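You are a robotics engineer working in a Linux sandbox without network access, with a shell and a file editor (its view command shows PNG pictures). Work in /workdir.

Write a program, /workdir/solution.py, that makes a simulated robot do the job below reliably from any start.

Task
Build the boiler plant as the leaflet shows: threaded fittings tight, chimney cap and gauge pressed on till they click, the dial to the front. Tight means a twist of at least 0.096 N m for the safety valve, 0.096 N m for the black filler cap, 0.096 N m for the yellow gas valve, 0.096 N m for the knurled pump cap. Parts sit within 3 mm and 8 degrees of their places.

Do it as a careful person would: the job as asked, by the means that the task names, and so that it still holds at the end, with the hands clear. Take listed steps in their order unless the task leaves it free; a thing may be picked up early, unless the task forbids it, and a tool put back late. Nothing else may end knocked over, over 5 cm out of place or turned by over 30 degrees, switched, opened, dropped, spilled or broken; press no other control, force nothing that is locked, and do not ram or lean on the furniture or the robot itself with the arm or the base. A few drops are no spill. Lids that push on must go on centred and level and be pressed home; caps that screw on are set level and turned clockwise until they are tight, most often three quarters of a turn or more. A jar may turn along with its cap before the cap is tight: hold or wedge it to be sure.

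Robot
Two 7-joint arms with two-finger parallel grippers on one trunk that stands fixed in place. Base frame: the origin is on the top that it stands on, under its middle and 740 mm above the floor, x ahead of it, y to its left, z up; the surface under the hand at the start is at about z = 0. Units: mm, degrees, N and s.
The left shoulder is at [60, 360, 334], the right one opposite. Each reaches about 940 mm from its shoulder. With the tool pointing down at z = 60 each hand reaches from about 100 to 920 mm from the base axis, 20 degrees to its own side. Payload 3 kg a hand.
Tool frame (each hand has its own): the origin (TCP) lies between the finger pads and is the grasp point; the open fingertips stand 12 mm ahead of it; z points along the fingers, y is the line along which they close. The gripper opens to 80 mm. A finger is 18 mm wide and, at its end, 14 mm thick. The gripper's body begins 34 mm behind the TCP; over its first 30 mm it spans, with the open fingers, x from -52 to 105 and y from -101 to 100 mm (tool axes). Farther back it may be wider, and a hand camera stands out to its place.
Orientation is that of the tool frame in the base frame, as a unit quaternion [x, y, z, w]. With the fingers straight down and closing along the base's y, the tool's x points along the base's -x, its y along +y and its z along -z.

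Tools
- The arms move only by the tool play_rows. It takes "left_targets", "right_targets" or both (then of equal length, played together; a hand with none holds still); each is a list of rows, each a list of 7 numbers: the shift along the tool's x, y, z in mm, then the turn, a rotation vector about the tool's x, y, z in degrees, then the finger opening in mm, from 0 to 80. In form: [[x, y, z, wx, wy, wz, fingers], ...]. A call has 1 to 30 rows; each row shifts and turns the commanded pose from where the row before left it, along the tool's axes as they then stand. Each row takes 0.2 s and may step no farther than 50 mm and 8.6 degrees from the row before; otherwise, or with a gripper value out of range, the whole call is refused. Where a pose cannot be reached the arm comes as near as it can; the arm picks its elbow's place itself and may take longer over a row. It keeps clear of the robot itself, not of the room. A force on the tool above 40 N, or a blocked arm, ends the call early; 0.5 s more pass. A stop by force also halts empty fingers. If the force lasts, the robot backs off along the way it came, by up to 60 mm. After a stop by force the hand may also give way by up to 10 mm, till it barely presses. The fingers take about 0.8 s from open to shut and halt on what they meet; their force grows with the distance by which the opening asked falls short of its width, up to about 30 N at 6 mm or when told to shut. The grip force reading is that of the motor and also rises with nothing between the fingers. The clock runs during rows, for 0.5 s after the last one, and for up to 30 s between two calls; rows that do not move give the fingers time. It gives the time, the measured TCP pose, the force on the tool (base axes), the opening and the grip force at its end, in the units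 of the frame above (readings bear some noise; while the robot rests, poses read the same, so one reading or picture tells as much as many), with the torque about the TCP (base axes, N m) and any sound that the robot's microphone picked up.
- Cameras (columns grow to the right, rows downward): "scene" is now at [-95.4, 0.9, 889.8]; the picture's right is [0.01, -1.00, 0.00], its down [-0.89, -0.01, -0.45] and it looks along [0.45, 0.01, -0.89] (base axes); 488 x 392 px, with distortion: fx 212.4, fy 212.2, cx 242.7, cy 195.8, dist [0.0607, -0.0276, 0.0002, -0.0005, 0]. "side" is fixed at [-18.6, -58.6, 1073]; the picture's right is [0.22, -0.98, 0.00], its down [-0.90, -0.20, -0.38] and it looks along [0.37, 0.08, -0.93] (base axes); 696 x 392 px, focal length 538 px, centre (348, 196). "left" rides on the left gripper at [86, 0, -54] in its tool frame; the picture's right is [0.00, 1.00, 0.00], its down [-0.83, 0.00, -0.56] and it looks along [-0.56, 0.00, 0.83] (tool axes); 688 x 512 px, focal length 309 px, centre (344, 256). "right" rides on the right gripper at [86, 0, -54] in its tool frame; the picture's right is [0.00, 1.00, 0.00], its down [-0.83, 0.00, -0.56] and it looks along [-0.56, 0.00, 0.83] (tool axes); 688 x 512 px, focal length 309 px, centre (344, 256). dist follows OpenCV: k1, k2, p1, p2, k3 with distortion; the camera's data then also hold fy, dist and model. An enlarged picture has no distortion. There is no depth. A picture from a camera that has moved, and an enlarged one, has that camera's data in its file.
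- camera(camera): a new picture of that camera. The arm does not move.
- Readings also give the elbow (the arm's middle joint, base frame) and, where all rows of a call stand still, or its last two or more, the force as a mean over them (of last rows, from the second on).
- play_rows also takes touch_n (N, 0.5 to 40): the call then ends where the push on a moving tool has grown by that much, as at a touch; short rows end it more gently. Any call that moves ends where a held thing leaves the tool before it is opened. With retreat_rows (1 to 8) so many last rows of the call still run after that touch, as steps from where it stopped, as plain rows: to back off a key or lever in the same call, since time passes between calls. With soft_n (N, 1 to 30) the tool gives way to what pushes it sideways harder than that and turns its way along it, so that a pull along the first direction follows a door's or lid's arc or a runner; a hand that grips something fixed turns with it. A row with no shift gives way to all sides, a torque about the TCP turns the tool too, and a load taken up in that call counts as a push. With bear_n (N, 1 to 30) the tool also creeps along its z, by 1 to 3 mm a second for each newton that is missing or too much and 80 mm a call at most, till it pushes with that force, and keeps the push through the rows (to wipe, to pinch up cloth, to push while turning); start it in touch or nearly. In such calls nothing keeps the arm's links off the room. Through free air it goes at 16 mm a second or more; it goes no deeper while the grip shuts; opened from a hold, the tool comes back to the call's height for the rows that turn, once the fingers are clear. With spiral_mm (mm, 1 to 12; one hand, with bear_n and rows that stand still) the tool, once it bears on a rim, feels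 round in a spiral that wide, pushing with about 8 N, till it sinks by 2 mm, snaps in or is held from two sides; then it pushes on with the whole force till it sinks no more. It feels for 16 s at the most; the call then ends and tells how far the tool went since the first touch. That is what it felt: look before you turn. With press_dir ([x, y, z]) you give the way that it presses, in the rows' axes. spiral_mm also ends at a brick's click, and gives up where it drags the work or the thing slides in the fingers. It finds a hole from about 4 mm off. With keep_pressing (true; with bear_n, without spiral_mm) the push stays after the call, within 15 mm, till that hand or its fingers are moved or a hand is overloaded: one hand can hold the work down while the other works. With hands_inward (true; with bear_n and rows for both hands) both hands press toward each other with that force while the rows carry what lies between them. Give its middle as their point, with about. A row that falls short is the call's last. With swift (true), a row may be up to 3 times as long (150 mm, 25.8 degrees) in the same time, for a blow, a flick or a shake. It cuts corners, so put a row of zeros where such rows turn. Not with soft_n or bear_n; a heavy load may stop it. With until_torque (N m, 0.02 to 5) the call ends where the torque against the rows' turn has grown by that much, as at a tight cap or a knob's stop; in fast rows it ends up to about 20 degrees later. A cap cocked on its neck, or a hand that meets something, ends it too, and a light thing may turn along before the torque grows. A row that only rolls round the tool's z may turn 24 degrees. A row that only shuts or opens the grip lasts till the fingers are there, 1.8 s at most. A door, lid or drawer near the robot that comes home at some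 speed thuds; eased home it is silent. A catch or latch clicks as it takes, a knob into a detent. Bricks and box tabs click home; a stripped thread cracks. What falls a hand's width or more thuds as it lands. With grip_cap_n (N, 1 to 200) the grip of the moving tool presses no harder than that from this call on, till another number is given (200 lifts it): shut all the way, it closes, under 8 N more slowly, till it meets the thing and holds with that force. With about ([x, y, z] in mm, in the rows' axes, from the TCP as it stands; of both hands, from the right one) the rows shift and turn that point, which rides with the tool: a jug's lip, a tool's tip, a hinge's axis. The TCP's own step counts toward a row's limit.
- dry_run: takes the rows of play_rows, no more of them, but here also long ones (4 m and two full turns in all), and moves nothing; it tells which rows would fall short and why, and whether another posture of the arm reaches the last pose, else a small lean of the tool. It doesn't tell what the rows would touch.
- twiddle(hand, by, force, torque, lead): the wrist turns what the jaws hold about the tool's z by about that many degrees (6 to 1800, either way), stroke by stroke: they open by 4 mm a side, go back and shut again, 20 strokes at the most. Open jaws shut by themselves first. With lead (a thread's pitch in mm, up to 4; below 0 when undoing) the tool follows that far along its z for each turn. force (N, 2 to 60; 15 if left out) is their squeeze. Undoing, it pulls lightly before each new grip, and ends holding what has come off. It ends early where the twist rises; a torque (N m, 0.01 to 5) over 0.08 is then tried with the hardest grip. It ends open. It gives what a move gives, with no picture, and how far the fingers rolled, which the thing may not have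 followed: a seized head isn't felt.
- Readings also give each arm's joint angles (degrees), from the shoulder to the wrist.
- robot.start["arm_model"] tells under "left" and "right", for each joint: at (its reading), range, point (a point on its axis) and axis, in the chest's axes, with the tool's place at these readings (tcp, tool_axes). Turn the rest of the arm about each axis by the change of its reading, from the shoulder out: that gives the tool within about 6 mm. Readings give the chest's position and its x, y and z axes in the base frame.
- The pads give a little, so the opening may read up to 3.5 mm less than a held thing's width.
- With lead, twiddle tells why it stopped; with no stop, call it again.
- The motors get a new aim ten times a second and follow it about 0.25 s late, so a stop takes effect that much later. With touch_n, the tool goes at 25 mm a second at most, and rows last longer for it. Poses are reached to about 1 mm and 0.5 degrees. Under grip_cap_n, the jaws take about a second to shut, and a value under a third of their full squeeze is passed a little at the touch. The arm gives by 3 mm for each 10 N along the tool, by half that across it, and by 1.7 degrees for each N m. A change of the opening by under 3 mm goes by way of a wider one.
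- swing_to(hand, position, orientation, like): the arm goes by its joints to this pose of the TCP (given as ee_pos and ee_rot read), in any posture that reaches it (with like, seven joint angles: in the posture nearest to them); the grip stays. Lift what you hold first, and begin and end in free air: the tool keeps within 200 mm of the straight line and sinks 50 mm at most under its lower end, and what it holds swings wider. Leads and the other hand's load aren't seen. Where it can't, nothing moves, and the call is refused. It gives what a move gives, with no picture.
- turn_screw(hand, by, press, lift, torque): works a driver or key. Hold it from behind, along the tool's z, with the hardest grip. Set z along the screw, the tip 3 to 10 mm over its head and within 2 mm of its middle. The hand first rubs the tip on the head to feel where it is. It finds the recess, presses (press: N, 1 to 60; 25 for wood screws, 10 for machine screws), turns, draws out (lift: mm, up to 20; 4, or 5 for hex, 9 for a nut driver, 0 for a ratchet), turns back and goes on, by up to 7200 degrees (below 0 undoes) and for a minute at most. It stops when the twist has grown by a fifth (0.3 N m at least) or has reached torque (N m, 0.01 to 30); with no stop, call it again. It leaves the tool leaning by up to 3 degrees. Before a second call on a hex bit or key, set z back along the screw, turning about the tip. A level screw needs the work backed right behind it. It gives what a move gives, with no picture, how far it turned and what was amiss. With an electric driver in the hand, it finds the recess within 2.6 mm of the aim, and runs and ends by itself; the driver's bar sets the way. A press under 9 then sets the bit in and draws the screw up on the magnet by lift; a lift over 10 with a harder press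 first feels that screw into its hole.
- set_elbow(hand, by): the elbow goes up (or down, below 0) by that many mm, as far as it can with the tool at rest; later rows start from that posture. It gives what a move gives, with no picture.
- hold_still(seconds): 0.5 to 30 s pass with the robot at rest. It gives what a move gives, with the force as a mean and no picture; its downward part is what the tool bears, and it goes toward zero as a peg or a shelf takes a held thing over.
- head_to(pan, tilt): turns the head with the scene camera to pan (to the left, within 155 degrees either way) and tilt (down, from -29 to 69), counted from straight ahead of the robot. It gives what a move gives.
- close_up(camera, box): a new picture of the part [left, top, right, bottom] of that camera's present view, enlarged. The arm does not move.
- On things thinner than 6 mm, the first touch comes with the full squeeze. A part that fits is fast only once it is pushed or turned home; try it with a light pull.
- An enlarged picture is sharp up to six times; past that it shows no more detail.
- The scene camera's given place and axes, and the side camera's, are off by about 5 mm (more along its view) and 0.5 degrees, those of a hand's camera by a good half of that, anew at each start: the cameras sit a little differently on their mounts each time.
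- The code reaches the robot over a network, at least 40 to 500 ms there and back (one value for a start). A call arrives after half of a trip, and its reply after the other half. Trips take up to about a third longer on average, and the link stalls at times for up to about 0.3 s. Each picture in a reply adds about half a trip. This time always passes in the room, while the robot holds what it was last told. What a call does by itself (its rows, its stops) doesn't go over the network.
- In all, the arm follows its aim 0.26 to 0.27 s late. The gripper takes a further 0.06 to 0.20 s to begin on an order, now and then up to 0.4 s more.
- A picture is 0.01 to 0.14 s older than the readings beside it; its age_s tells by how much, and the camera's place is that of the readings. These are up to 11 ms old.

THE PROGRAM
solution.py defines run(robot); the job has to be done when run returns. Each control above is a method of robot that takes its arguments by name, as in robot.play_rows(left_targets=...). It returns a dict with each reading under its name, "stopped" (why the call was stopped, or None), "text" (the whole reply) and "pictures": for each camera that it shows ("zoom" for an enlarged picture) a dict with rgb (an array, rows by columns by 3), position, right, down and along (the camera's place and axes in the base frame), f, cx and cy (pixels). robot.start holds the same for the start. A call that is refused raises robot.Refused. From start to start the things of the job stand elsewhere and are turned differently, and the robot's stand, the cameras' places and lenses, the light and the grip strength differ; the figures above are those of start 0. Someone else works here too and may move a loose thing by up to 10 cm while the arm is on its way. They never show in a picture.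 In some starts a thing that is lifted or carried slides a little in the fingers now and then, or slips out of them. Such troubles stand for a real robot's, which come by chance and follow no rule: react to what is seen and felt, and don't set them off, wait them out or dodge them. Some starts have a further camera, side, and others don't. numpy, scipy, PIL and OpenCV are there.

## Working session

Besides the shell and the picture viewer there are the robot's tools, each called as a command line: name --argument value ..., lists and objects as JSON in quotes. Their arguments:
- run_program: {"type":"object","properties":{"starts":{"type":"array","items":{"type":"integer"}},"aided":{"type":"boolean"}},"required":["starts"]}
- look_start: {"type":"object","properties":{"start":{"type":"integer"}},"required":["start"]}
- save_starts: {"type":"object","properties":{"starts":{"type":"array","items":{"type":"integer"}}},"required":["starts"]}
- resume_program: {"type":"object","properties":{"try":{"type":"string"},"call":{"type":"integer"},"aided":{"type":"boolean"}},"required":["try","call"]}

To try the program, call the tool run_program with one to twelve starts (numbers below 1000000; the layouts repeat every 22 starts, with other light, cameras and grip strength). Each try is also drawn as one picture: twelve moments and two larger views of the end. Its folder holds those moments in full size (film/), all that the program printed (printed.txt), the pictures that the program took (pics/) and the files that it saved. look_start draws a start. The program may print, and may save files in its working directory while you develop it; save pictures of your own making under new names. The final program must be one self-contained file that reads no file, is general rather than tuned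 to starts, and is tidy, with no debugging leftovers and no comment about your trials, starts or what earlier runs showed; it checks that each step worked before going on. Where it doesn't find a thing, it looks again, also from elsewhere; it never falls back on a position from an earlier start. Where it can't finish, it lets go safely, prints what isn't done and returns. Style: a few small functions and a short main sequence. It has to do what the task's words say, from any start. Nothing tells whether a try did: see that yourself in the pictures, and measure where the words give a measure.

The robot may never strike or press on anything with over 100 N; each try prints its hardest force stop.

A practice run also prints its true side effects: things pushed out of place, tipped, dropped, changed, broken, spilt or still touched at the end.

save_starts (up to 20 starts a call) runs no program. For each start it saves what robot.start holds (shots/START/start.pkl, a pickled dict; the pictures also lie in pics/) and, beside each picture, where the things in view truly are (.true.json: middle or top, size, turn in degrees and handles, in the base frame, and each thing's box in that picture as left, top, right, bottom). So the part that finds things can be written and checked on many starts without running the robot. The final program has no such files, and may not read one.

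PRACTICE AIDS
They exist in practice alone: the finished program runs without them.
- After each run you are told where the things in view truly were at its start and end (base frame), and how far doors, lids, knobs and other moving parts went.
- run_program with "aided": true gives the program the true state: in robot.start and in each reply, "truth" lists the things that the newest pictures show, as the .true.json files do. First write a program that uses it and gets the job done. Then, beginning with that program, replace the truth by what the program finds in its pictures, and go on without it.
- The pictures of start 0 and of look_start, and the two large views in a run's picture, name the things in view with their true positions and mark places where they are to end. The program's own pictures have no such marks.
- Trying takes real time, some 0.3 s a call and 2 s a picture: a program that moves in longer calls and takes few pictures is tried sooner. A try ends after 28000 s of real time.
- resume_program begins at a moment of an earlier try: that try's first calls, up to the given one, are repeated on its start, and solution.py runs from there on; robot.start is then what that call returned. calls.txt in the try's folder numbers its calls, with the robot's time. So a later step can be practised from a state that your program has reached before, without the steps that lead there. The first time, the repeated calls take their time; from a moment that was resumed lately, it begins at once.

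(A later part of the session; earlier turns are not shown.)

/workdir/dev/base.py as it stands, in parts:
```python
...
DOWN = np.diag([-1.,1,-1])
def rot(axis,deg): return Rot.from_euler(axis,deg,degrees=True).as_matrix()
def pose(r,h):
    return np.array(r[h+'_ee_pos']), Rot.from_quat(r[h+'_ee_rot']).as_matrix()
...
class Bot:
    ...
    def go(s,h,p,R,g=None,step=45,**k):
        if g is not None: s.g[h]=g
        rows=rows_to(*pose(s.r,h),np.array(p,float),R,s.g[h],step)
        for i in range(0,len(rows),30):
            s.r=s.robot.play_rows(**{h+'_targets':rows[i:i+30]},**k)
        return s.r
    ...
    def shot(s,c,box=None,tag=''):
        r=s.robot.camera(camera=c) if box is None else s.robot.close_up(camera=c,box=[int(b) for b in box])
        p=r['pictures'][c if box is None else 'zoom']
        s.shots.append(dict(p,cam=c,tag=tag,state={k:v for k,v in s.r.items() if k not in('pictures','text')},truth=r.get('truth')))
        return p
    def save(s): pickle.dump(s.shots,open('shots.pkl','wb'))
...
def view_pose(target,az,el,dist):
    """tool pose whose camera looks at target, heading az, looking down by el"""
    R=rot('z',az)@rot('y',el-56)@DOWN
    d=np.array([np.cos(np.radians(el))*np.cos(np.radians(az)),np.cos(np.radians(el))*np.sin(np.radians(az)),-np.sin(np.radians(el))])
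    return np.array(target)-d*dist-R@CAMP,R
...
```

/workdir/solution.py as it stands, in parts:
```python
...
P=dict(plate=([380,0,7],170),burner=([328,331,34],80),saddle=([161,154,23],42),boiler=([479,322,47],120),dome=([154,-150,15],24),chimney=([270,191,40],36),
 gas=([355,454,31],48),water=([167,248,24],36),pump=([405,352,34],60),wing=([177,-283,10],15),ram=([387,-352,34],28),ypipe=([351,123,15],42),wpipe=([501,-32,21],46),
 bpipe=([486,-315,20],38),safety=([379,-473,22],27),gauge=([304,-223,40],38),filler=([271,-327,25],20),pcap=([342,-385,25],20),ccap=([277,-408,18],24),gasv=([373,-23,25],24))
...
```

run_program --starts '[0]'

```text
start 0: the program ran to its end; ended at 200 s after 168 calls; force stops 0; side effects: none; picture: runs/008_start0/film.png
truly, at the start (base frame, mm): boiler bedplate middle [380.0, 0.0, 7.0], turned -90.0 degrees; ceramic burner middle [328.0, 331.0, 34.0], turned -78.0 degrees; boiler saddle middle [209.0, 385.0, 33.0], turned -59.0 degrees; boiler saddle middle [161.0, 154.0, 23.0], turned 131.0 degrees; copper boiler middle [479.0, 322.0, 47.0], turned -78.0 degrees; steam dome middle [154.0, -150.0, 15.0], turned 99.0 degrees; black chimney middle [270.0, 191.0, 40.0], turned -78.0 degrees; red gas tank middle [355.0, 454.0, 31.0], turned -19.0 degrees; blue water tank middle [167.0, 248.0, 24.0], turned -126.0 degrees; hand pump middle [405.0, 352.0, 34.0], turned -78.0 degrees; wing valve middle [177.0, -283.0, 10.0], turned -138.0 degrees; pump ram middle [387.0, -352.0, 34.0], turned -9.0 degrees; yellow gas pipe middle [351.0, 123.0, 15.0], turned 99.0 degrees; white feed pipe middle [501.0, -32.0, 21.0], turned -104.0 degrees; blue water pipe middle [486.0, -315.0, 20.0], turned 166.0 degrees;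 safety valve middle [379.0, -473.0, 22.0], turned -77.0 degrees
truly, at the end (base frame, mm): boiler bedplate middle [380.0, 0.0, 7.0], turned -90.0 degrees; ceramic burner middle [328.0, 331.0, 34.0], turned -78.0 degrees; boiler saddle middle [209.0, 385.0, 33.0], turned -59.0 degrees; boiler saddle middle [161.0, 154.0, 23.0], turned 131.0 degrees; copper boiler middle [479.0, 322.0, 47.0], turned -78.0 degrees; steam dome middle [154.0, -150.0, 15.0], turned 99.0 degrees; black chimney middle [270.0, 191.0, 40.0], turned -78.0 degrees; red gas tank middle [355.0, 454.0, 31.0], turned -19.0 degrees; blue water tank middle [167.0, 248.0, 24.0], turned -126.0 degrees; hand pump middle [405.0, 352.0, 34.0], turned -78.0 degrees; wing valve middle [177.0, -283.0, 10.0], turned -138.0 degrees; pump ram middle [387.0, -352.0, 34.0], turned -9.0 degrees; yellow gas pipe middle [351.0, 123.0, 15.0], turned 99.0 degrees; white feed pipe middle [501.0, -32.0, 21.0], turned -104.0 degrees; blue water pipe middle [486.0, -315.0, 20.0], turned 166.0 degrees; safety valve middle [379.0, -473.0, 22.0], turned -77.0 degrees
```

```bash
cd /workdir; cat runs/008_start0/log.txt; python3 -c "
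import pickle,collections
S=pickle.load(open('runs/008_start0/shots.pkl','rb'))
d=collections.defaultdict(list)
for i,s in enumerate(S): d[s['tag']].append(i)
print(dict(d))
"
```

```text
0 None [-0.   1.  -0.6] [30.0, 15.2, 7.8, 111.3, 18.7, 82.1, 30.5]
1 None [-0.2 -0.4  0.7] [79.6, -12.1, -40.4, 151.3, -11.3, 37.7, -41.3]
2 None [-0.5 -0.6 -1. ] [-46.2, -35.9, 113.5, 155.3, 3.0, -1.4, 72.0]
3 None [-1.8 -0.6  1.4] [25.0, 13.0, 12.3, 139.2, 0.3, 51.9, 7.6]
4 None [ 0.8  0.2 -0.3] [4.9, 6.6, -5.3, 121.5, 7.1, 85.6, 8.8]
5 None [ 0.3  1.  -0.1] [-3.0, -3.9, 1.5, 141.5, 6.2, 76.1, 7.1]
6 refused it found no way there; nothing moved
7 None [1.2 0.  3.1] [136.7, -77.8, -85.8, 128.3, -74.0, 116.3, -172.1]
8 None [ 0.3 -0.4 -0.9] [-5.6, -14.6, 26.7, 157.9, -7.7, 33.7, 86.8]
9 None [  0.2  -0.5 136. ] [-42.0, -88.1, 67.2, 173.7, 51.7, 69.7, 37.4]
10 None [-1.1  0.4 -0.3] [38.9, -24.8, 41.6, 170.2, -9.3, 53.9, -38.5]
11 None [  2.3   0.2 148.6] [59.5, -98.4, -60.8, 173.8, -40.3, 86.5, -54.8]
12 None [ 0.2  0.7 -0.7] [4.5, -12.8, 17.0, 146.1, 5.3, 46.1, 17.4]
13 None [-0.8  0.9 -0.1] [-6.6, -4.2, 2.0, 126.7, 0.2, 57.6, -4.8]
14 None [-0.4 -1.2  0. ] [70.2, 12.0, 8.3, 139.9, 135.4, 7.2, -146.2]
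15 None [ 1.1  1.7 -0. ] [62.4, 13.9, 4.3, 134.8, 40.5, 27.3, -98.9]
16 None [-1.4  0.2  1.6] [83.7, 25.7, -6.1, 119.9, 104.2, -2.3, -96.1]
17 None [-1.1 -1.   0.1] [41.0, -2.9, -37.1, 148.0, 0.9, 68.5, 3.8]
18 None [ 0.3 -2.6  1.4] [-29.3, -54.5, 102.5, 153.4, 32.3, 56.6, 109.4]
19 None [ 0.4 -0.1 -1.2] [-35.5, -58.9, 97.3, 161.7, 45.3, 56.6, 98.8]
20 refused it found no way there; nothing moved
21 refused it found no way there; nothing moved
22 None [0.5 1.5 0.7] [-6.2, 11.0, 1.7, 134.4, -3.0, 63.7, -2.7]
23 None [0.6 0.7 2. ] [129.5, -26.4, -85.0, 159.7, -31.3, 55.9, -153.3]
24 refused it found no way there; nothing moved
25 None [0.2 1.4 0.5] [104.7, -41.2, -100.7, 146.3, -32.3, 63.9, -133.1]
{'full': [0, 2, 7, 11, 13, 17, 21, 26, 29, 31, 35, 38, 42, 46, 50, 56, 60, 67, 71, 74], 'plate': [1, 3], 'gasv': [4, 8], 'wpipe': [5, 9], 'ypipe': [6, 10, 12], 'boiler': [14, 22, 27, 49], 'pump': [15, 18, 23, 28, 48], 'burner': [16, 19, 24, 47], 'gas': [20, 25, 30], 'saddle': [32, 36, 39, 43], 'water': [33, 40, 44], 'chimney': [34, 37, 41, 45], 'gauge': [51, 57, 66, 75], 'filler': [52, 58, 61, 76], 'pcap': [53, 62], 'ccap': [54, 63], 'ram': [55, 59, 64, 68], 'safety': [65, 69], 'bpipe': [70], 'dome': [72], 'wing': [73]}
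```

```bash
cd /workdir; cat > dev/calib0.py <<'EOF'
import pickle,numpy as np,cv2,sys,itertools
from scipy.spatial.transform import Rotation as Rot
from scipy.optimize import least_squares
def Rof(s):
    u,_,v=np.linalg.svd(np.stack([s['right'],s['down'],s['along']],1)); return u@v
def calibrate(F,usef=True):
    sift=cv2.SIFT_create(3000,contrastThreshold=0.015)
    K=[]
    for s in F:
        g=cv2.cvtColor(s['rgb'],cv2.COLOR_RGB2GRAY); m=np.full(g.shape,255,np.uint8); m[470:]=0; m[325:,:240]=0; m[325:,450:]=0
        k,d=sift.detectAndCompute(g,m); K.append((np.array([p.pt for p in k])+0.25,d))
    M=[]
    for i,j in itertools.combinations(range(len(F)),2):
        mm=cv2.BFMatcher().knnMatch(K[i][1],K[j][1],k=2)
        mm=[a for a,b in mm if a.distance<0.7*b.distance]
        for a in mm: M.append((i,j,*K[i][0][a.queryIdx],*K[j][0][a.trainIdx]))
    M=np.array(M); I=M[:,0].astype(int); J=M[:,1].astype(int)
    hand=np.array([s['cam']=='right' for s in F]).astype(int)
    R0=np.array([Rof(s) for s in F]); P0=np.array([s['position'] for s in F]); f0=np.array([s['f'] for s in F])
    def res(x,sel,pts=False):
        x=x.reshape(2,-1)[hand]
        R=R0@Rot.from_rotvec(np.radians(x[:,3:6])).as_matrix(); P=P0+np.einsum('nij,nj->ni',R0,x[:,:3]); f=f0+(x[:,6] if usef else 0)
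        def ray(I,uv):
            d=np.einsum('nij,nj->ni',R[I],np.c_[(uv-[344,256])/f[I,None],np.ones(len(I))]); return d/np.linalg.norm(d,axis=1)[:,None]
        a=ray(I[sel],M[sel,2:4]); b=ray(J[sel],M[sel,4:6]); w=P[J[sel]]-P[I[sel]]
        n=np.cross(a,b); nn=(n*n).sum(1)
        ta=(np.cross(w,b)*n).sum(1)/nn; tb=(np.cross(w,a)*n).sum(1)/nn
        if pts: return P[I[sel]]+a*ta[:,None],ta,tb,np.sqrt(nn)
        return (w*n).sum(1)/np.sqrt(nn)/np.hypot(ta,tb)*309
    x=np.zeros(14); al=np.ones(len(M),bool)
    X,ta,tb,sn=res(x,al,True); ok=(ta>80)&(tb>80)&(ta<700)&(tb<700)&(sn>.1)&(X[:,2]>-15)
    for th in (6,1.5,0.8):
        sel=ok&(abs(res(x,al))<th)
        o=least_squares(lambda x:np.r_[res(x,sel),x*0.01],x,loss='soft_l1',f_scale=.2); x=o.x
        print(sel.sum(),np.median(abs(res(x,sel))).round(3),x.reshape(2,-1).round(2).tolist())
    print('sd',(np.sqrt(np.diag(np.linalg.inv(o.jac.T@o.jac)))*0.25).reshape(2,-1).round(3).tolist())
    X=res(x,sel,True)[0]; print(np.histogram(X[:,2],np.arange(-2,12,.5))[0])
    return x.reshape(2,-1)
def apply(s,x):
    x=x[int(s['cam']=='right')]; R=Rof(s)
    s['R']=R@Rot.from_rotvec(np.radians(x[3:6])).as_matrix(); s['P']=s['position']+R@x[:3]
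if __name__=='__main__':
    S=pickle.load(open(sys.argv[1],'rb'))
    F=[s for s in S if s['tag']=='full']
    calibrate(F); x=calibrate(F,False)
    for s in S: apply(s,x)
    pickle.dump(S,open(sys.argv[2],'wb'))
EOF
time python3 dev/calib0.py runs/008_start0/shots.pkl tmp/m0.pkl
```

```text
894 0.332 [[-0.41, 2.9, -4.42, 0.01, 0.07, 0.08, -1.21], [-1.31, 2.66, -2.14, 0.35, 0.32, 0.02, -1.55]]
739 0.233 [[-0.23, 2.94, -4.66, 0.02, 0.04, 0.07, -0.98], [-1.0, 2.44, -2.71, 0.31, 0.3, -0.05, -0.34]]
628 0.169 [[-0.14, 2.87, -4.8, -0.0, 0.03, 0.07, -0.85], [-0.53, 2.62, -3.86, 0.32, 0.26, -0.09, 0.97]]
sd [[0.11, 0.122, 0.224, 0.019, 0.021, 0.013, 0.25], [0.213, 0.25, 0.509, 0.057, 0.043, 0.027, 0.701]]
[ 1  3  0  6  8  9  3  3  4  2  4  2  5  4  3  2  4  1  2  3  7 11 18 22
 28 21 13]
894 0.33 [[-0.26, 2.97, -5.44, 0.02, 0.04, 0.07, -0.0], [-0.78, 2.63, -3.13, 0.34, 0.24, 0.0, 0.0]]
737 0.229 [[-0.12, 2.96, -5.49, 0.01, 0.02, 0.07, -0.0], [-0.72, 2.42, -2.92, 0.31, 0.27, -0.07, 0.0]]
616 0.172 [[0.05, 2.98, -5.54, 0.0, -0.01, 0.05, 0.0], [-0.8, 2.75, -3.35, 0.36, 0.31, -0.08, 0.0]]
sd [[0.108, 0.126, 0.076, 0.019, 0.02, 0.013, 25.0], [0.162, 0.28, 0.2, 0.063, 0.033, 0.028, 25.0]]
[ 0  1  2  4 11  6  5  3  2  4  3  5  4  1  3  3  3  4  1  4  6 18 13 23
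 24 19 15]
real	0m7.778s
user	0m12.179s
sys	0m0.717s
```

```bash
cd /workdir; cat > dev/mont.py <<'EOF'
import numpy as np,cv2
def mont(l,cols,path,size=None):
    l=[cv2.resize(i,size,interpolation=cv2.INTER_AREA) if size else i for i in l]
    H=max(i.shape[0] for i in l);W=max(i.shape[1] for i in l)
    l=[np.pad(i,((0,H-i.shape[0]),(0,W-i.shape[1]),(0,0))) for i in l]
    while len(l)%cols: l.append(np.zeros_like(l[0]))
    cv2.imwrite(path,np.vstack([np.hstack(l[i:i+cols]) for i in range(0,len(l),cols)])[:,:,::-1])
def label(im,t):
    im=np.ascontiguousarray(im); cv2.putText(im,str(t),(4,16),0,.55,(255,255,0),2); return im
EOF
python3 -c "
import pickle,sys; sys.path.insert(0,'dev')
from mont import *
S=pickle.load(open('tmp/m0.pkl','rb'))
mont([label(S[i]['rgb'][::-1,::-1].copy(),i) for i in (1,14,27,49,22,18,48,19,47)],3,'tmp/a.png',(620,461))
mont([label(S[i]['rgb'][::-1,::-1][:,88:600].copy(),i) for i in (8,9,10,12,20,25,30,39,40,41,34,57,66,61,62,63,64,65,70,72,73,52,53,54)],6,'tmp/b.png',(330,330))
"
```

```text
(no output)
```

View /workdir/tmp/a.png

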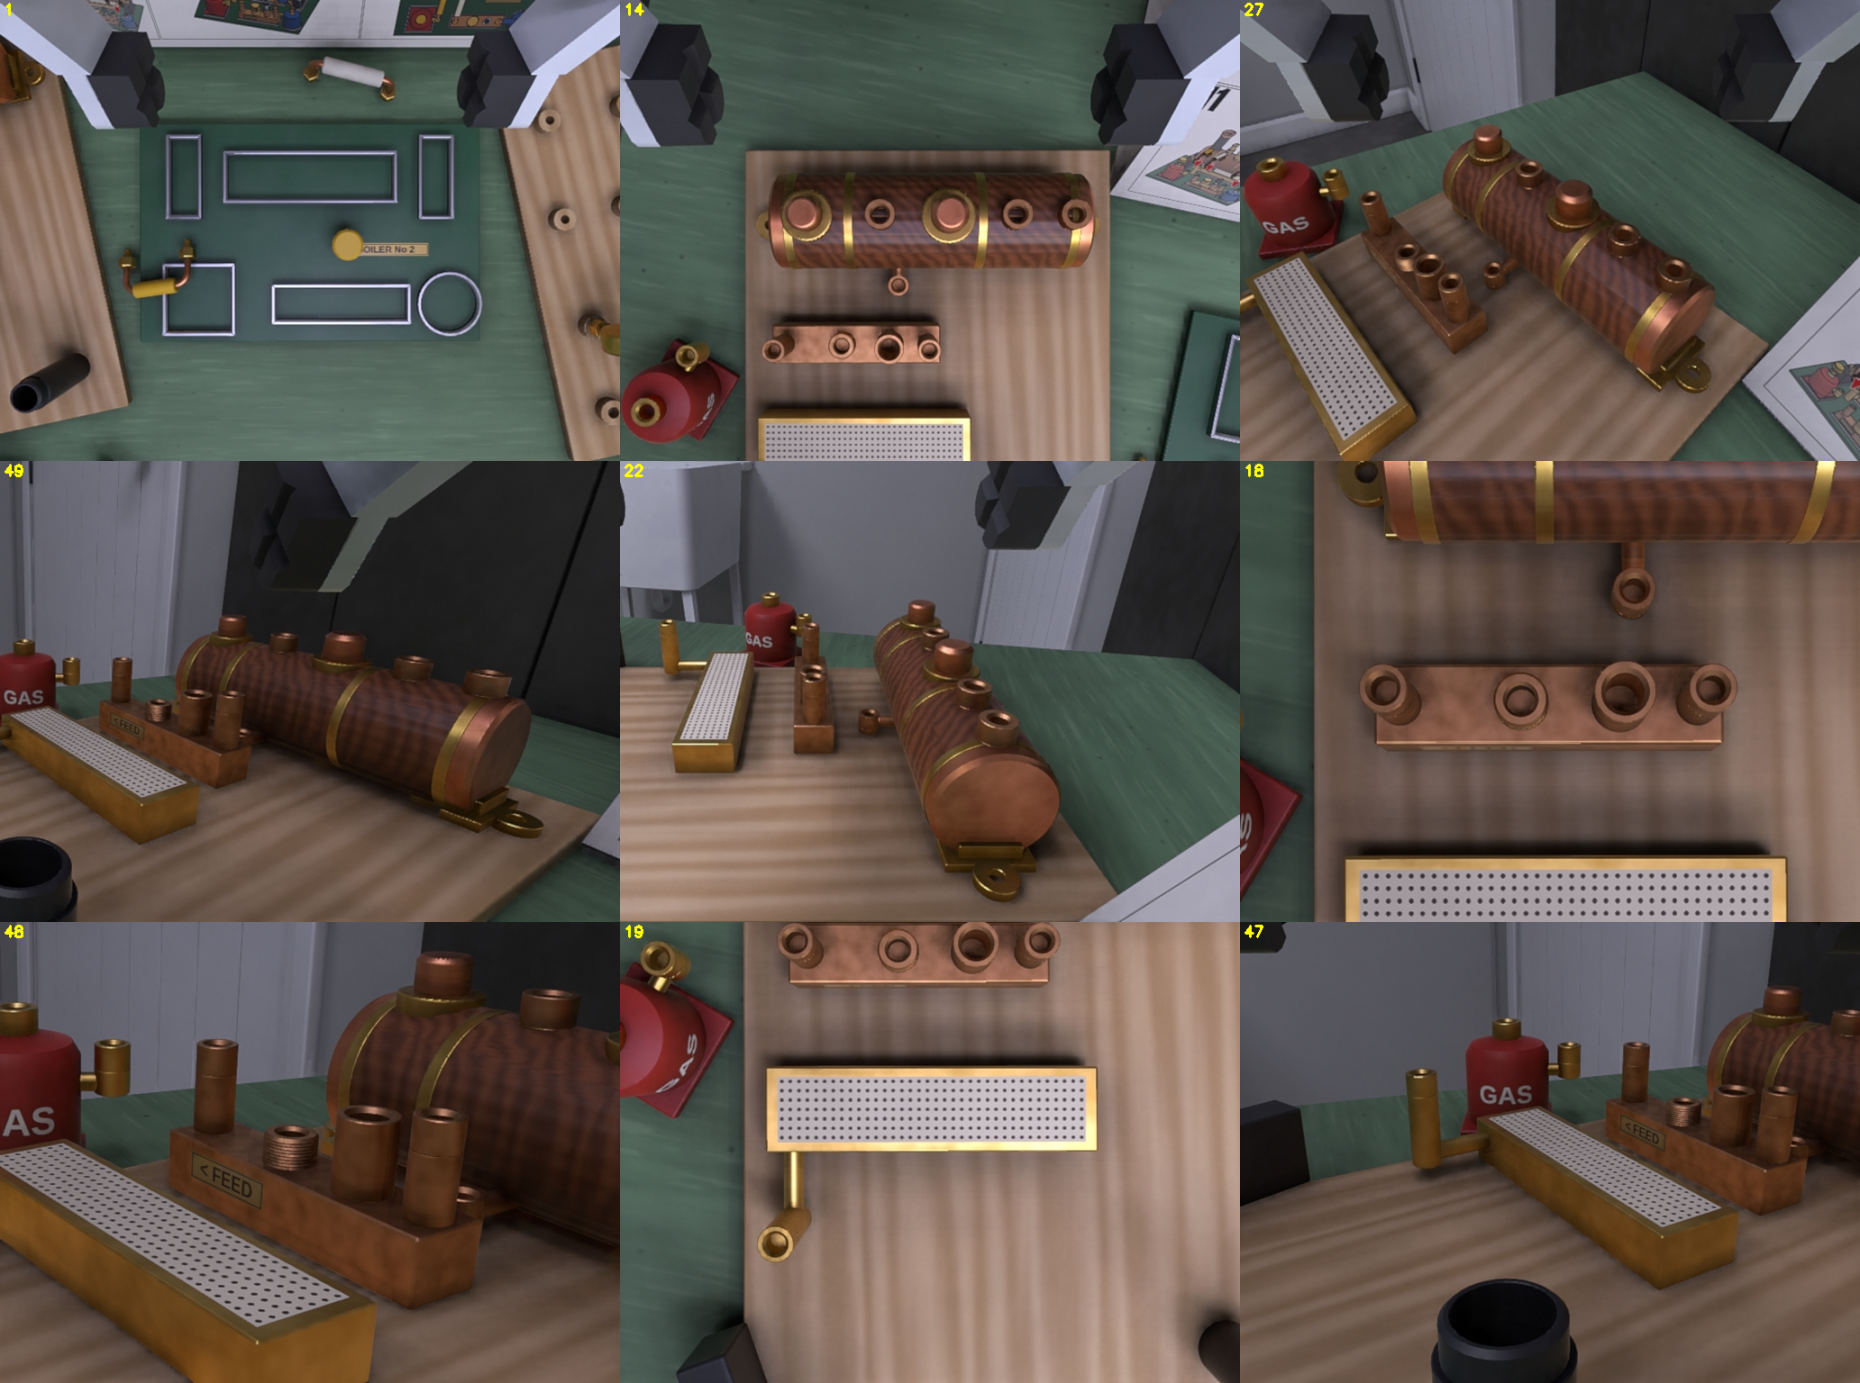

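View /workdir/tmp/b.png

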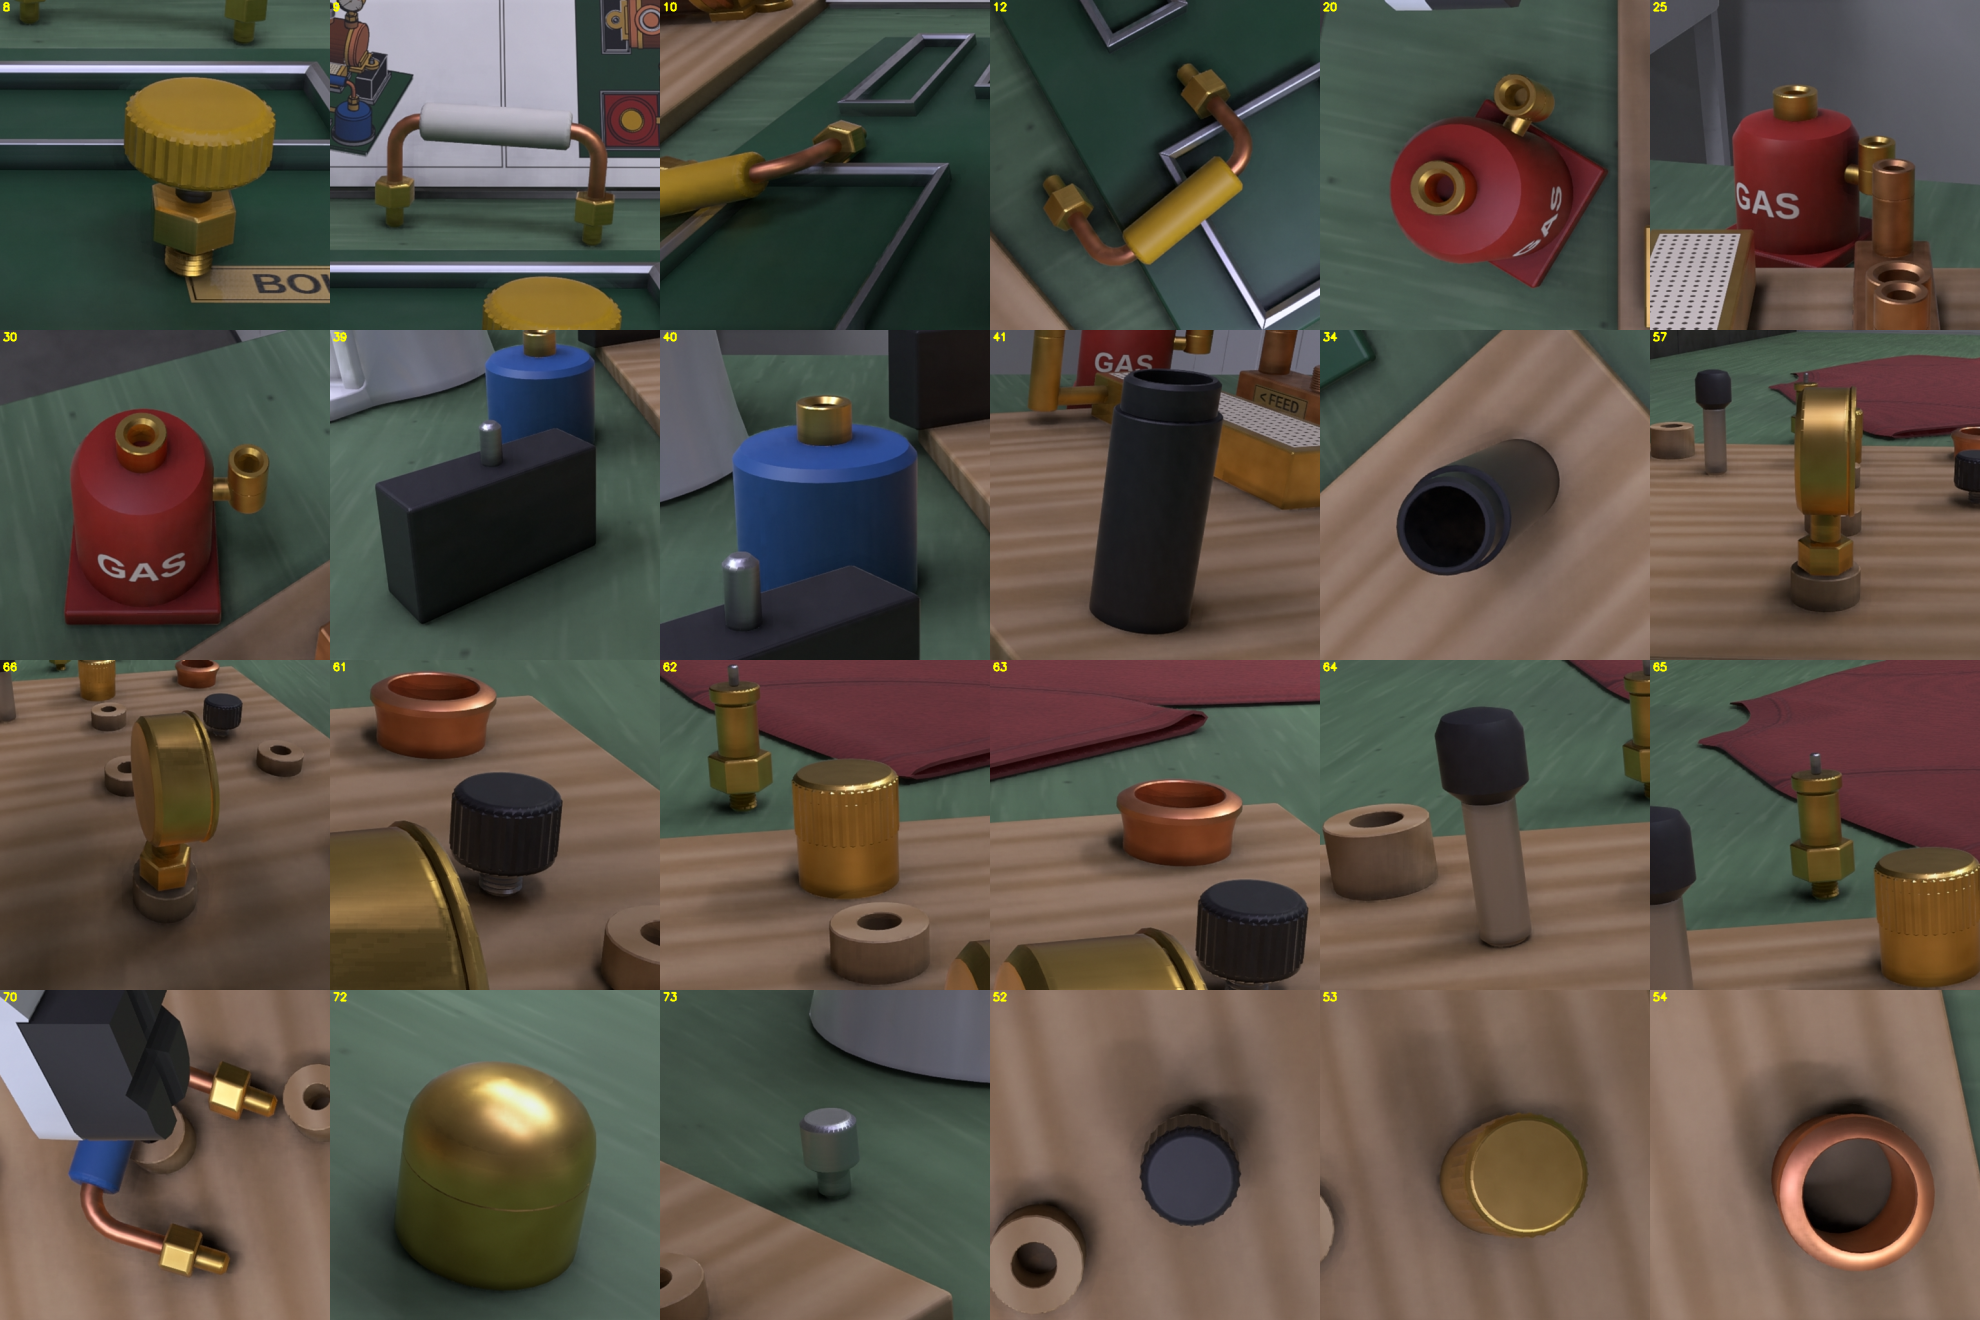

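```bash
cd /workdir
cat dev/base.py - > solution.py <<'EOF'
def run(robot):
    b=Bot(robot); log=open('log.txt','w')
    def L(*a): print(*a,file=log,flush=True)
    b.go('right',[500,-450,330],DOWN)
    b.go('left',[400,50,280],DOWN)
    def rows(l):
        b.r=robot.play_rows(left_targets=[list(x)+[0]*(6-len(x))+[80] for x in l]); return b.r['left_ee_pos']
    for d in (0.2,-0.2):
        L([rows([[d,0,0]]) for i in range(8)])
    for t in ([380,20,250],[430,80,270],[350,100,260],[400,-50,280]):
        L(t,b.go('left',t,DOWN)['left_ee_pos'],[b.go('left',t,DOWN)['left_ee_pos'] for i in range(3)])
    for h,s in (('left',1),('right',-1)):
        for y,z,az,el in ((60,300,0,56),(100,330,-60,65),(-20,330,-120,80),(0,380,0,85),(30,330,70,70),(120,300,-30,40)):
            R=rot('z',az*s)@rot('y',el-56)@DOWN
            p,R=view_pose([600,y*s*0.3,60],az*s,el,z); p[2]=max(p[2],270)
            b.go(h,p,R); b.r=robot.hold_still(seconds=0.5)
            L(h,b.r['stopped'],np.round(pose(b.r,h)[0]-p,1),b.r[h+'_joint angles'])
            b.shot(h,tag='full')
        b.go(h,[450,450*s,330],DOWN)
        b.shot(h,[140,300,280,405],'finger'); b.shot(h,[410,300,550,405],'finger')
    b.save()
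EOF
```

```text
(no output)
```

run_program --starts '[0,22]'

```text
start 0: the program ran to its end; ended at 100 s after 76 calls; force stops 0; side effects: none; picture: runs/009_start0/film.png
truly, at the start (base frame, mm): boiler bedplate middle [380.0, 0.0, 7.0], turned -90.0 degrees; ceramic burner middle [328.0, 331.0, 34.0], turned -78.0 degrees; boiler saddle middle [209.0, 385.0, 33.0], turned -59.0 degrees; boiler saddle middle [161.0, 154.0, 23.0], turned 131.0 degrees; copper boiler middle [479.0, 322.0, 47.0], turned -78.0 degrees; steam dome middle [154.0, -150.0, 15.0], turned 99.0 degrees; black chimney middle [270.0, 191.0, 40.0], turned -78.0 degrees; red gas tank middle [355.0, 454.0, 31.0], turned -19.0 degrees; blue water tank middle [167.0, 248.0, 24.0], turned -126.0 degrees; hand pump middle [405.0, 352.0, 34.0], turned -78.0 degrees; wing valve middle [177.0, -283.0, 10.0], turned -138.0 degrees; pump ram middle [387.0, -352.0, 34.0], turned -9.0 degrees; yellow gas pipe middle [351.0, 123.0, 15.0], turned 99.0 degrees; white feed pipe middle [501.0, -32.0, 21.0], turned -104.0 degrees; blue water pipe middle [486.0, -315.0, 20.0], turned 166.0 degrees; safety valve middle [379.0, -473.0, 22.0], turned -77.0 degrees
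truly, at the end (base frame, mm): boiler bedplate middle [380.0, 0.0, 7.0], turned -90.0 degrees; ceramic burner middle [328.0, 331.0, 34.0], turned -78.0 degrees; boiler saddle middle [209.0, 385.0, 33.0], turned -59.0 degrees; boiler saddle middle [161.0, 154.0, 23.0], turned 131.0 degrees; copper boiler middle [479.0, 322.0, 47.0], turned -78.0 degrees; steam dome middle [154.0, -150.0, 15.0], turned 99.0 degrees; black chimney middle [270.0, 191.0, 40.0], turned -78.0 degrees; red gas tank middle [355.0, 454.0, 31.0], turned -19.0 degrees; blue water tank middle [167.0, 248.0, 24.0], turned -126.0 degrees; hand pump middle [405.0, 352.0, 34.0], turned -78.0 degrees; wing valve middle [177.0, -283.0, 10.0], turned -138.0 degrees; pump ram middle [387.0, -352.0, 34.0], turned -9.0 degrees; yellow gas pipe middle [351.0, 123.0, 15.0], turned 99.0 degrees; white feed pipe middle [501.0, -32.0, 21.0], turned -104.0 degrees; blue water pipe middle [486.0, -315.0, 20.0], turned 166.0 degrees; safety valve middle [379.0, -473.0, 22.0], turned -77.0 degrees

start 22: the program ran to its end; ended at 100 s after 76 calls; force stops 0; side effects: none; picture: runs/009_start22/film.png
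truly, at the start (base frame, mm): boiler bedplate middle [380.0, 0.0, 7.0], turned -90.0 degrees; ceramic burner middle [328.0, 331.0, 34.0], turned -78.0 degrees; boiler saddle middle [209.0, 385.0, 33.0], turned -59.0 degrees; boiler saddle middle [161.0, 154.0, 23.0], turned 131.0 degrees; copper boiler middle [479.0, 322.0, 47.0], turned -78.0 degrees; steam dome middle [154.0, -150.0, 15.0], turned 99.0 degrees; black chimney middle [270.0, 191.0, 40.0], turned -78.0 degrees; red gas tank middle [355.0, 454.0, 31.0], turned -19.0 degrees; blue water tank middle [167.0, 248.0, 24.0], turned -126.0 degrees; hand pump middle [405.0, 352.0, 34.0], turned -78.0 degrees; wing valve middle [177.0, -283.0, 10.0], turned -138.0 degrees; pump ram middle [387.0, -352.0, 34.0], turned -9.0 degrees; yellow gas pipe middle [351.0, 123.0, 15.0], turned 99.0 degrees; white feed pipe middle [501.0, -32.0, 21.0], turned -104.0 degrees; blue water pipe middle [486.0, -315.0, 20.0], turned 166.0 degrees; safety valve middle [379.0, -473.0, 22.0], turned -77.0 degrees
truly, at the end (base frame, mm): boiler bedplate middle [380.0, 0.0, 7.0], turned -90.0 degrees; ceramic burner middle [328.0, 331.0, 34.0], turned -78.0 degrees; boiler saddle middle [209.0, 385.0, 33.0], turned -59.0 degrees; boiler saddle middle [161.0, 154.0, 23.0], turned 131.0 degrees; copper boiler middle [479.0, 322.0, 47.0], turned -78.0 degrees; steam dome middle [154.0, -150.0, 15.0], turned 99.0 degrees; black chimney middle [270.0, 191.0, 40.0], turned -78.0 degrees; red gas tank middle [355.0, 454.0, 31.0], turned -19.0 degrees; blue water tank middle [167.0, 248.0, 24.0], turned -126.0 degrees; hand pump middle [405.0, 352.0, 34.0], turned -78.0 degrees; wing valve middle [177.0, -283.0, 10.0], turned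 -138.0 degrees; pump ram middle [387.0, -352.0, 34.0], turned -9.0 degrees; yellow gas pipe middle [351.0, 123.0, 15.0], turned 99.0 degrees; white feed pipe middle [501.0, -32.0, 21.0], turned -104.0 degrees; blue water pipe middle [486.0, -315.0, 20.0], turned 166.0 degrees; safety valve middle [379.0, -473.0, 22.0], turned -77.0 degrees
```

```bash
cd /workdir; cat runs/009_start0/log.txt; head -6 runs/009_start22/log.txt;  python3 dev/calib0.py runs/009_start0/shots.pkl tmp/c0.pkl | grep -v "^\[ \|^ ";  python3 dev/calib0.py runs/009_start22/shots.pkl tmp/c22.pkl| grep -v "^\[ \|^ "
```

```text
[[399.8, 48.8, 281.1], [399.8, 48.8, 281.1], [399.8, 48.8, 281.1], [399.6, 49.6, 280.3], [398.7, 49.7, 280.2], [398.7, 49.7, 280.2], [398.7, 49.7, 280.2], [398.7, 49.7, 280.2]]
[[398.7, 49.7, 280.2], [398.7, 49.7, 280.2], [398.7, 49.7, 280.2], [398.7, 49.7, 280.2], [398.7, 49.7, 280.2], [399.8, 49.9, 280.0], [399.7, 49.9, 279.9], [399.6, 49.8, 278.8]]
[380, 20, 250] [380.2, 19.8, 251.3] [[380.5, 19.8, 250.0], [380.5, 19.9, 250.1], [379.6, 20.7, 250.2]]
[430, 80, 270] [427.1, 80.2, 268.7] [[430.1, 79.8, 269.6], [431.4, 79.8, 270.6], [429.9, 80.0, 269.8]]
[350, 100, 260] [349.8, 97.4, 260.4] [[351.6, 100.9, 260.6], [349.3, 100.4, 259.3], [350.5, 100.9, 260.5]]
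[400, -50, 280] [399.2, -49.4, 280.0] [[400.3, -50.7, 280.1], [400.3, -50.6, 280.1], [400.3, -49.4, 280.2]]
left None [-0.  -1.4  0.4] [18.9, 8.3, 18.6, 118.0, -3.3, 54.2, 39.1]
left None [ 1.   2.2 -0.5] [11.7, 12.4, 19.1, 107.9, -9.0, 68.7, -25.3]
left None [-0.4  1.5 -1.7] [20.1, 23.9, 24.1, 93.3, -34.4, 73.8, -64.8]
left None [ -6.7  -3.6 -16.8] [27.9, 47.4, 14.4, 45.5, -12.3, 115.1, -6.6]
left None [14.9 15.9 33.3] [27.0, 45.0, 14.0, 50.1, -6.8, 111.7, 7.5]
left None [ 0.6  0.4 -1.6] [17.4, -10.0, 14.0, 145.2, 4.3, 28.4, -2.0]
right None [-2.7 -2.3 -0.6] [16.4, 7.8, 20.8, 119.0, -3.4, 53.8, 39.1]
right None [1.6 1.5 1.2] [9.9, 12.9, 21.5, 107.1, -9.6, 69.3, -24.6]
right None [-0.4  0.2  0.7] [18.6, 24.2, 26.1, 93.0, -35.4, 74.3, -64.1]
right None [ -6.3   3.6 -18.2] [27.0, 47.4, 16.1, 46.0, -13.4, 114.8, -6.4]
right None [ 16.7 -18.1  33.3] [26.6, 46.0, 15.6, 48.5, -9.2, 112.9, 5.3]
right None [-1.3  0.8 -1.4] [15.6, -10.2, 16.2, 145.3, 5.1, 28.7, -2.0]
[[399.5, 49.2, 280.7], [399.5, 49.2, 280.7], [398.9, 50.0, 280.1], [399.0, 50.0, 280.0], [399.0, 50.0, 280.0], [397.9, 49.9, 279.8], [398.0, 49.9, 279.8], [398.0, 49.9, 279.8]]
[[398.0, 49.9, 279.8], [398.0, 49.9, 279.8], [398.0, 49.9, 279.8], [399.1, 50.1, 280.0], [399.0, 50.1, 279.9], [399.0, 50.1, 279.9], [399.0, 50.1, 279.9], [399.9, 50.2, 280.0]]
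[380, 20, 250] [379.7, 19.7, 249.4] [[379.9, 19.8, 250.9], [380.0, 19.8, 249.6], [380.0, 19.8, 249.8]]
[430, 80, 270] [430.7, 80.9, 270.8] [[429.2, 80.3, 269.1], [430.5, 79.3, 270.5], [429.3, 80.6, 269.2]]
[350, 100, 260] [350.1, 99.1, 260.7] [[350.0, 100.5, 259.3], [350.1, 100.4, 260.9], [350.2, 99.2, 259.8]]
[400, -50, 280] [401.1, -50.3, 277.7] [[399.4, -49.5, 280.6], [400.3, -49.6, 280.0], [399.9, -50.5, 280.0]]
6460 0.228 [[0.03, 2.25, -5.75, 0.0, -0.02, 0.06, -0.1], [-0.53, 1.21, -2.73, -0.02, 0.27, -0.23, 0.95]]
6077 0.211 [[0.04, 2.24, -5.61, 0.0, -0.02, 0.05, -0.54], [-0.53, 1.29, -2.39, -0.01, 0.28, -0.24, 0.34]]
5672 0.192 [[0.06, 2.19, -5.75, -0.0, -0.02, 0.03, -0.59], [-0.54, 1.36, -2.28, 0.01, 0.28, -0.26, 0.03]]
sd [[0.046, 0.07, 0.184, 0.013, 0.009, 0.014, 0.209], [0.05, 0.069, 0.177, 0.014, 0.01, 0.014, 0.203]]
6460 0.227 [[0.06, 2.26, -5.97, 0.01, -0.03, 0.05, -0.0], [-0.49, 1.22, -2.11, -0.02, 0.26, -0.24, 0.0]]
6077 0.208 [[0.05, 2.21, -6.03, 0.0, -0.03, 0.03, -0.0], [-0.5, 1.28, -2.09, -0.01, 0.27, -0.25, 0.0]]
5667 0.191 [[0.07, 2.14, -6.17, -0.01, -0.03, 0.02, 0.0], [-0.52, 1.35, -2.18, 0.0, 0.27, -0.27, 0.0]]
sd [[0.046, 0.069, 0.137, 0.013, 0.009, 0.014, 25.0], [0.049, 0.067, 0.136, 0.013, 0.01, 0.013, 25.0]]
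5995 0.273 [[0.59, 2.21, -0.77, 0.05, 0.1, 0.45, 1.05], [0.53, 6.46, -1.89, -0.08, 0.01, 0.58, 2.71]]
5654 0.254 [[0.57, 2.19, -0.53, 0.04, 0.11, 0.47, 0.61], [0.55, 6.62, -1.66, -0.06, 0.01, 0.6, 2.35]]
5129 0.222 [[0.68, 2.11, -0.37, 0.03, 0.1, 0.48, 0.44], [0.66, 6.73, -1.71, -0.03, -0.01, 0.63, 2.43]]
sd [[0.056, 0.078, 0.193, 0.016, 0.012, 0.016, 0.227], [0.051, 0.08, 0.204, 0.016, 0.012, 0.016, 0.231]]
5995 0.281 [[0.54, 2.31, -0.36, 0.08, 0.11, 0.44, -0.0], [0.46, 6.45, -0.21, -0.07, 0.03, 0.57, 0.0]]
5646 0.26 [[0.53, 2.27, -0.35, 0.07, 0.11, 0.47, 0.0], [0.47, 6.58, -0.14, -0.05, 0.03, 0.6, 0.0]]
5135 0.229 [[0.64, 2.17, -0.22, 0.06, 0.09, 0.47, 0.0], [0.54, 6.69, -0.02, -0.03, 0.02, 0.61, 0.0]]
sd [[0.057, 0.078, 0.145, 0.016, 0.012, 0.016, 25.0], [0.052, 0.078, 0.142, 0.016, 0.012, 0.016, 25.0]]
```

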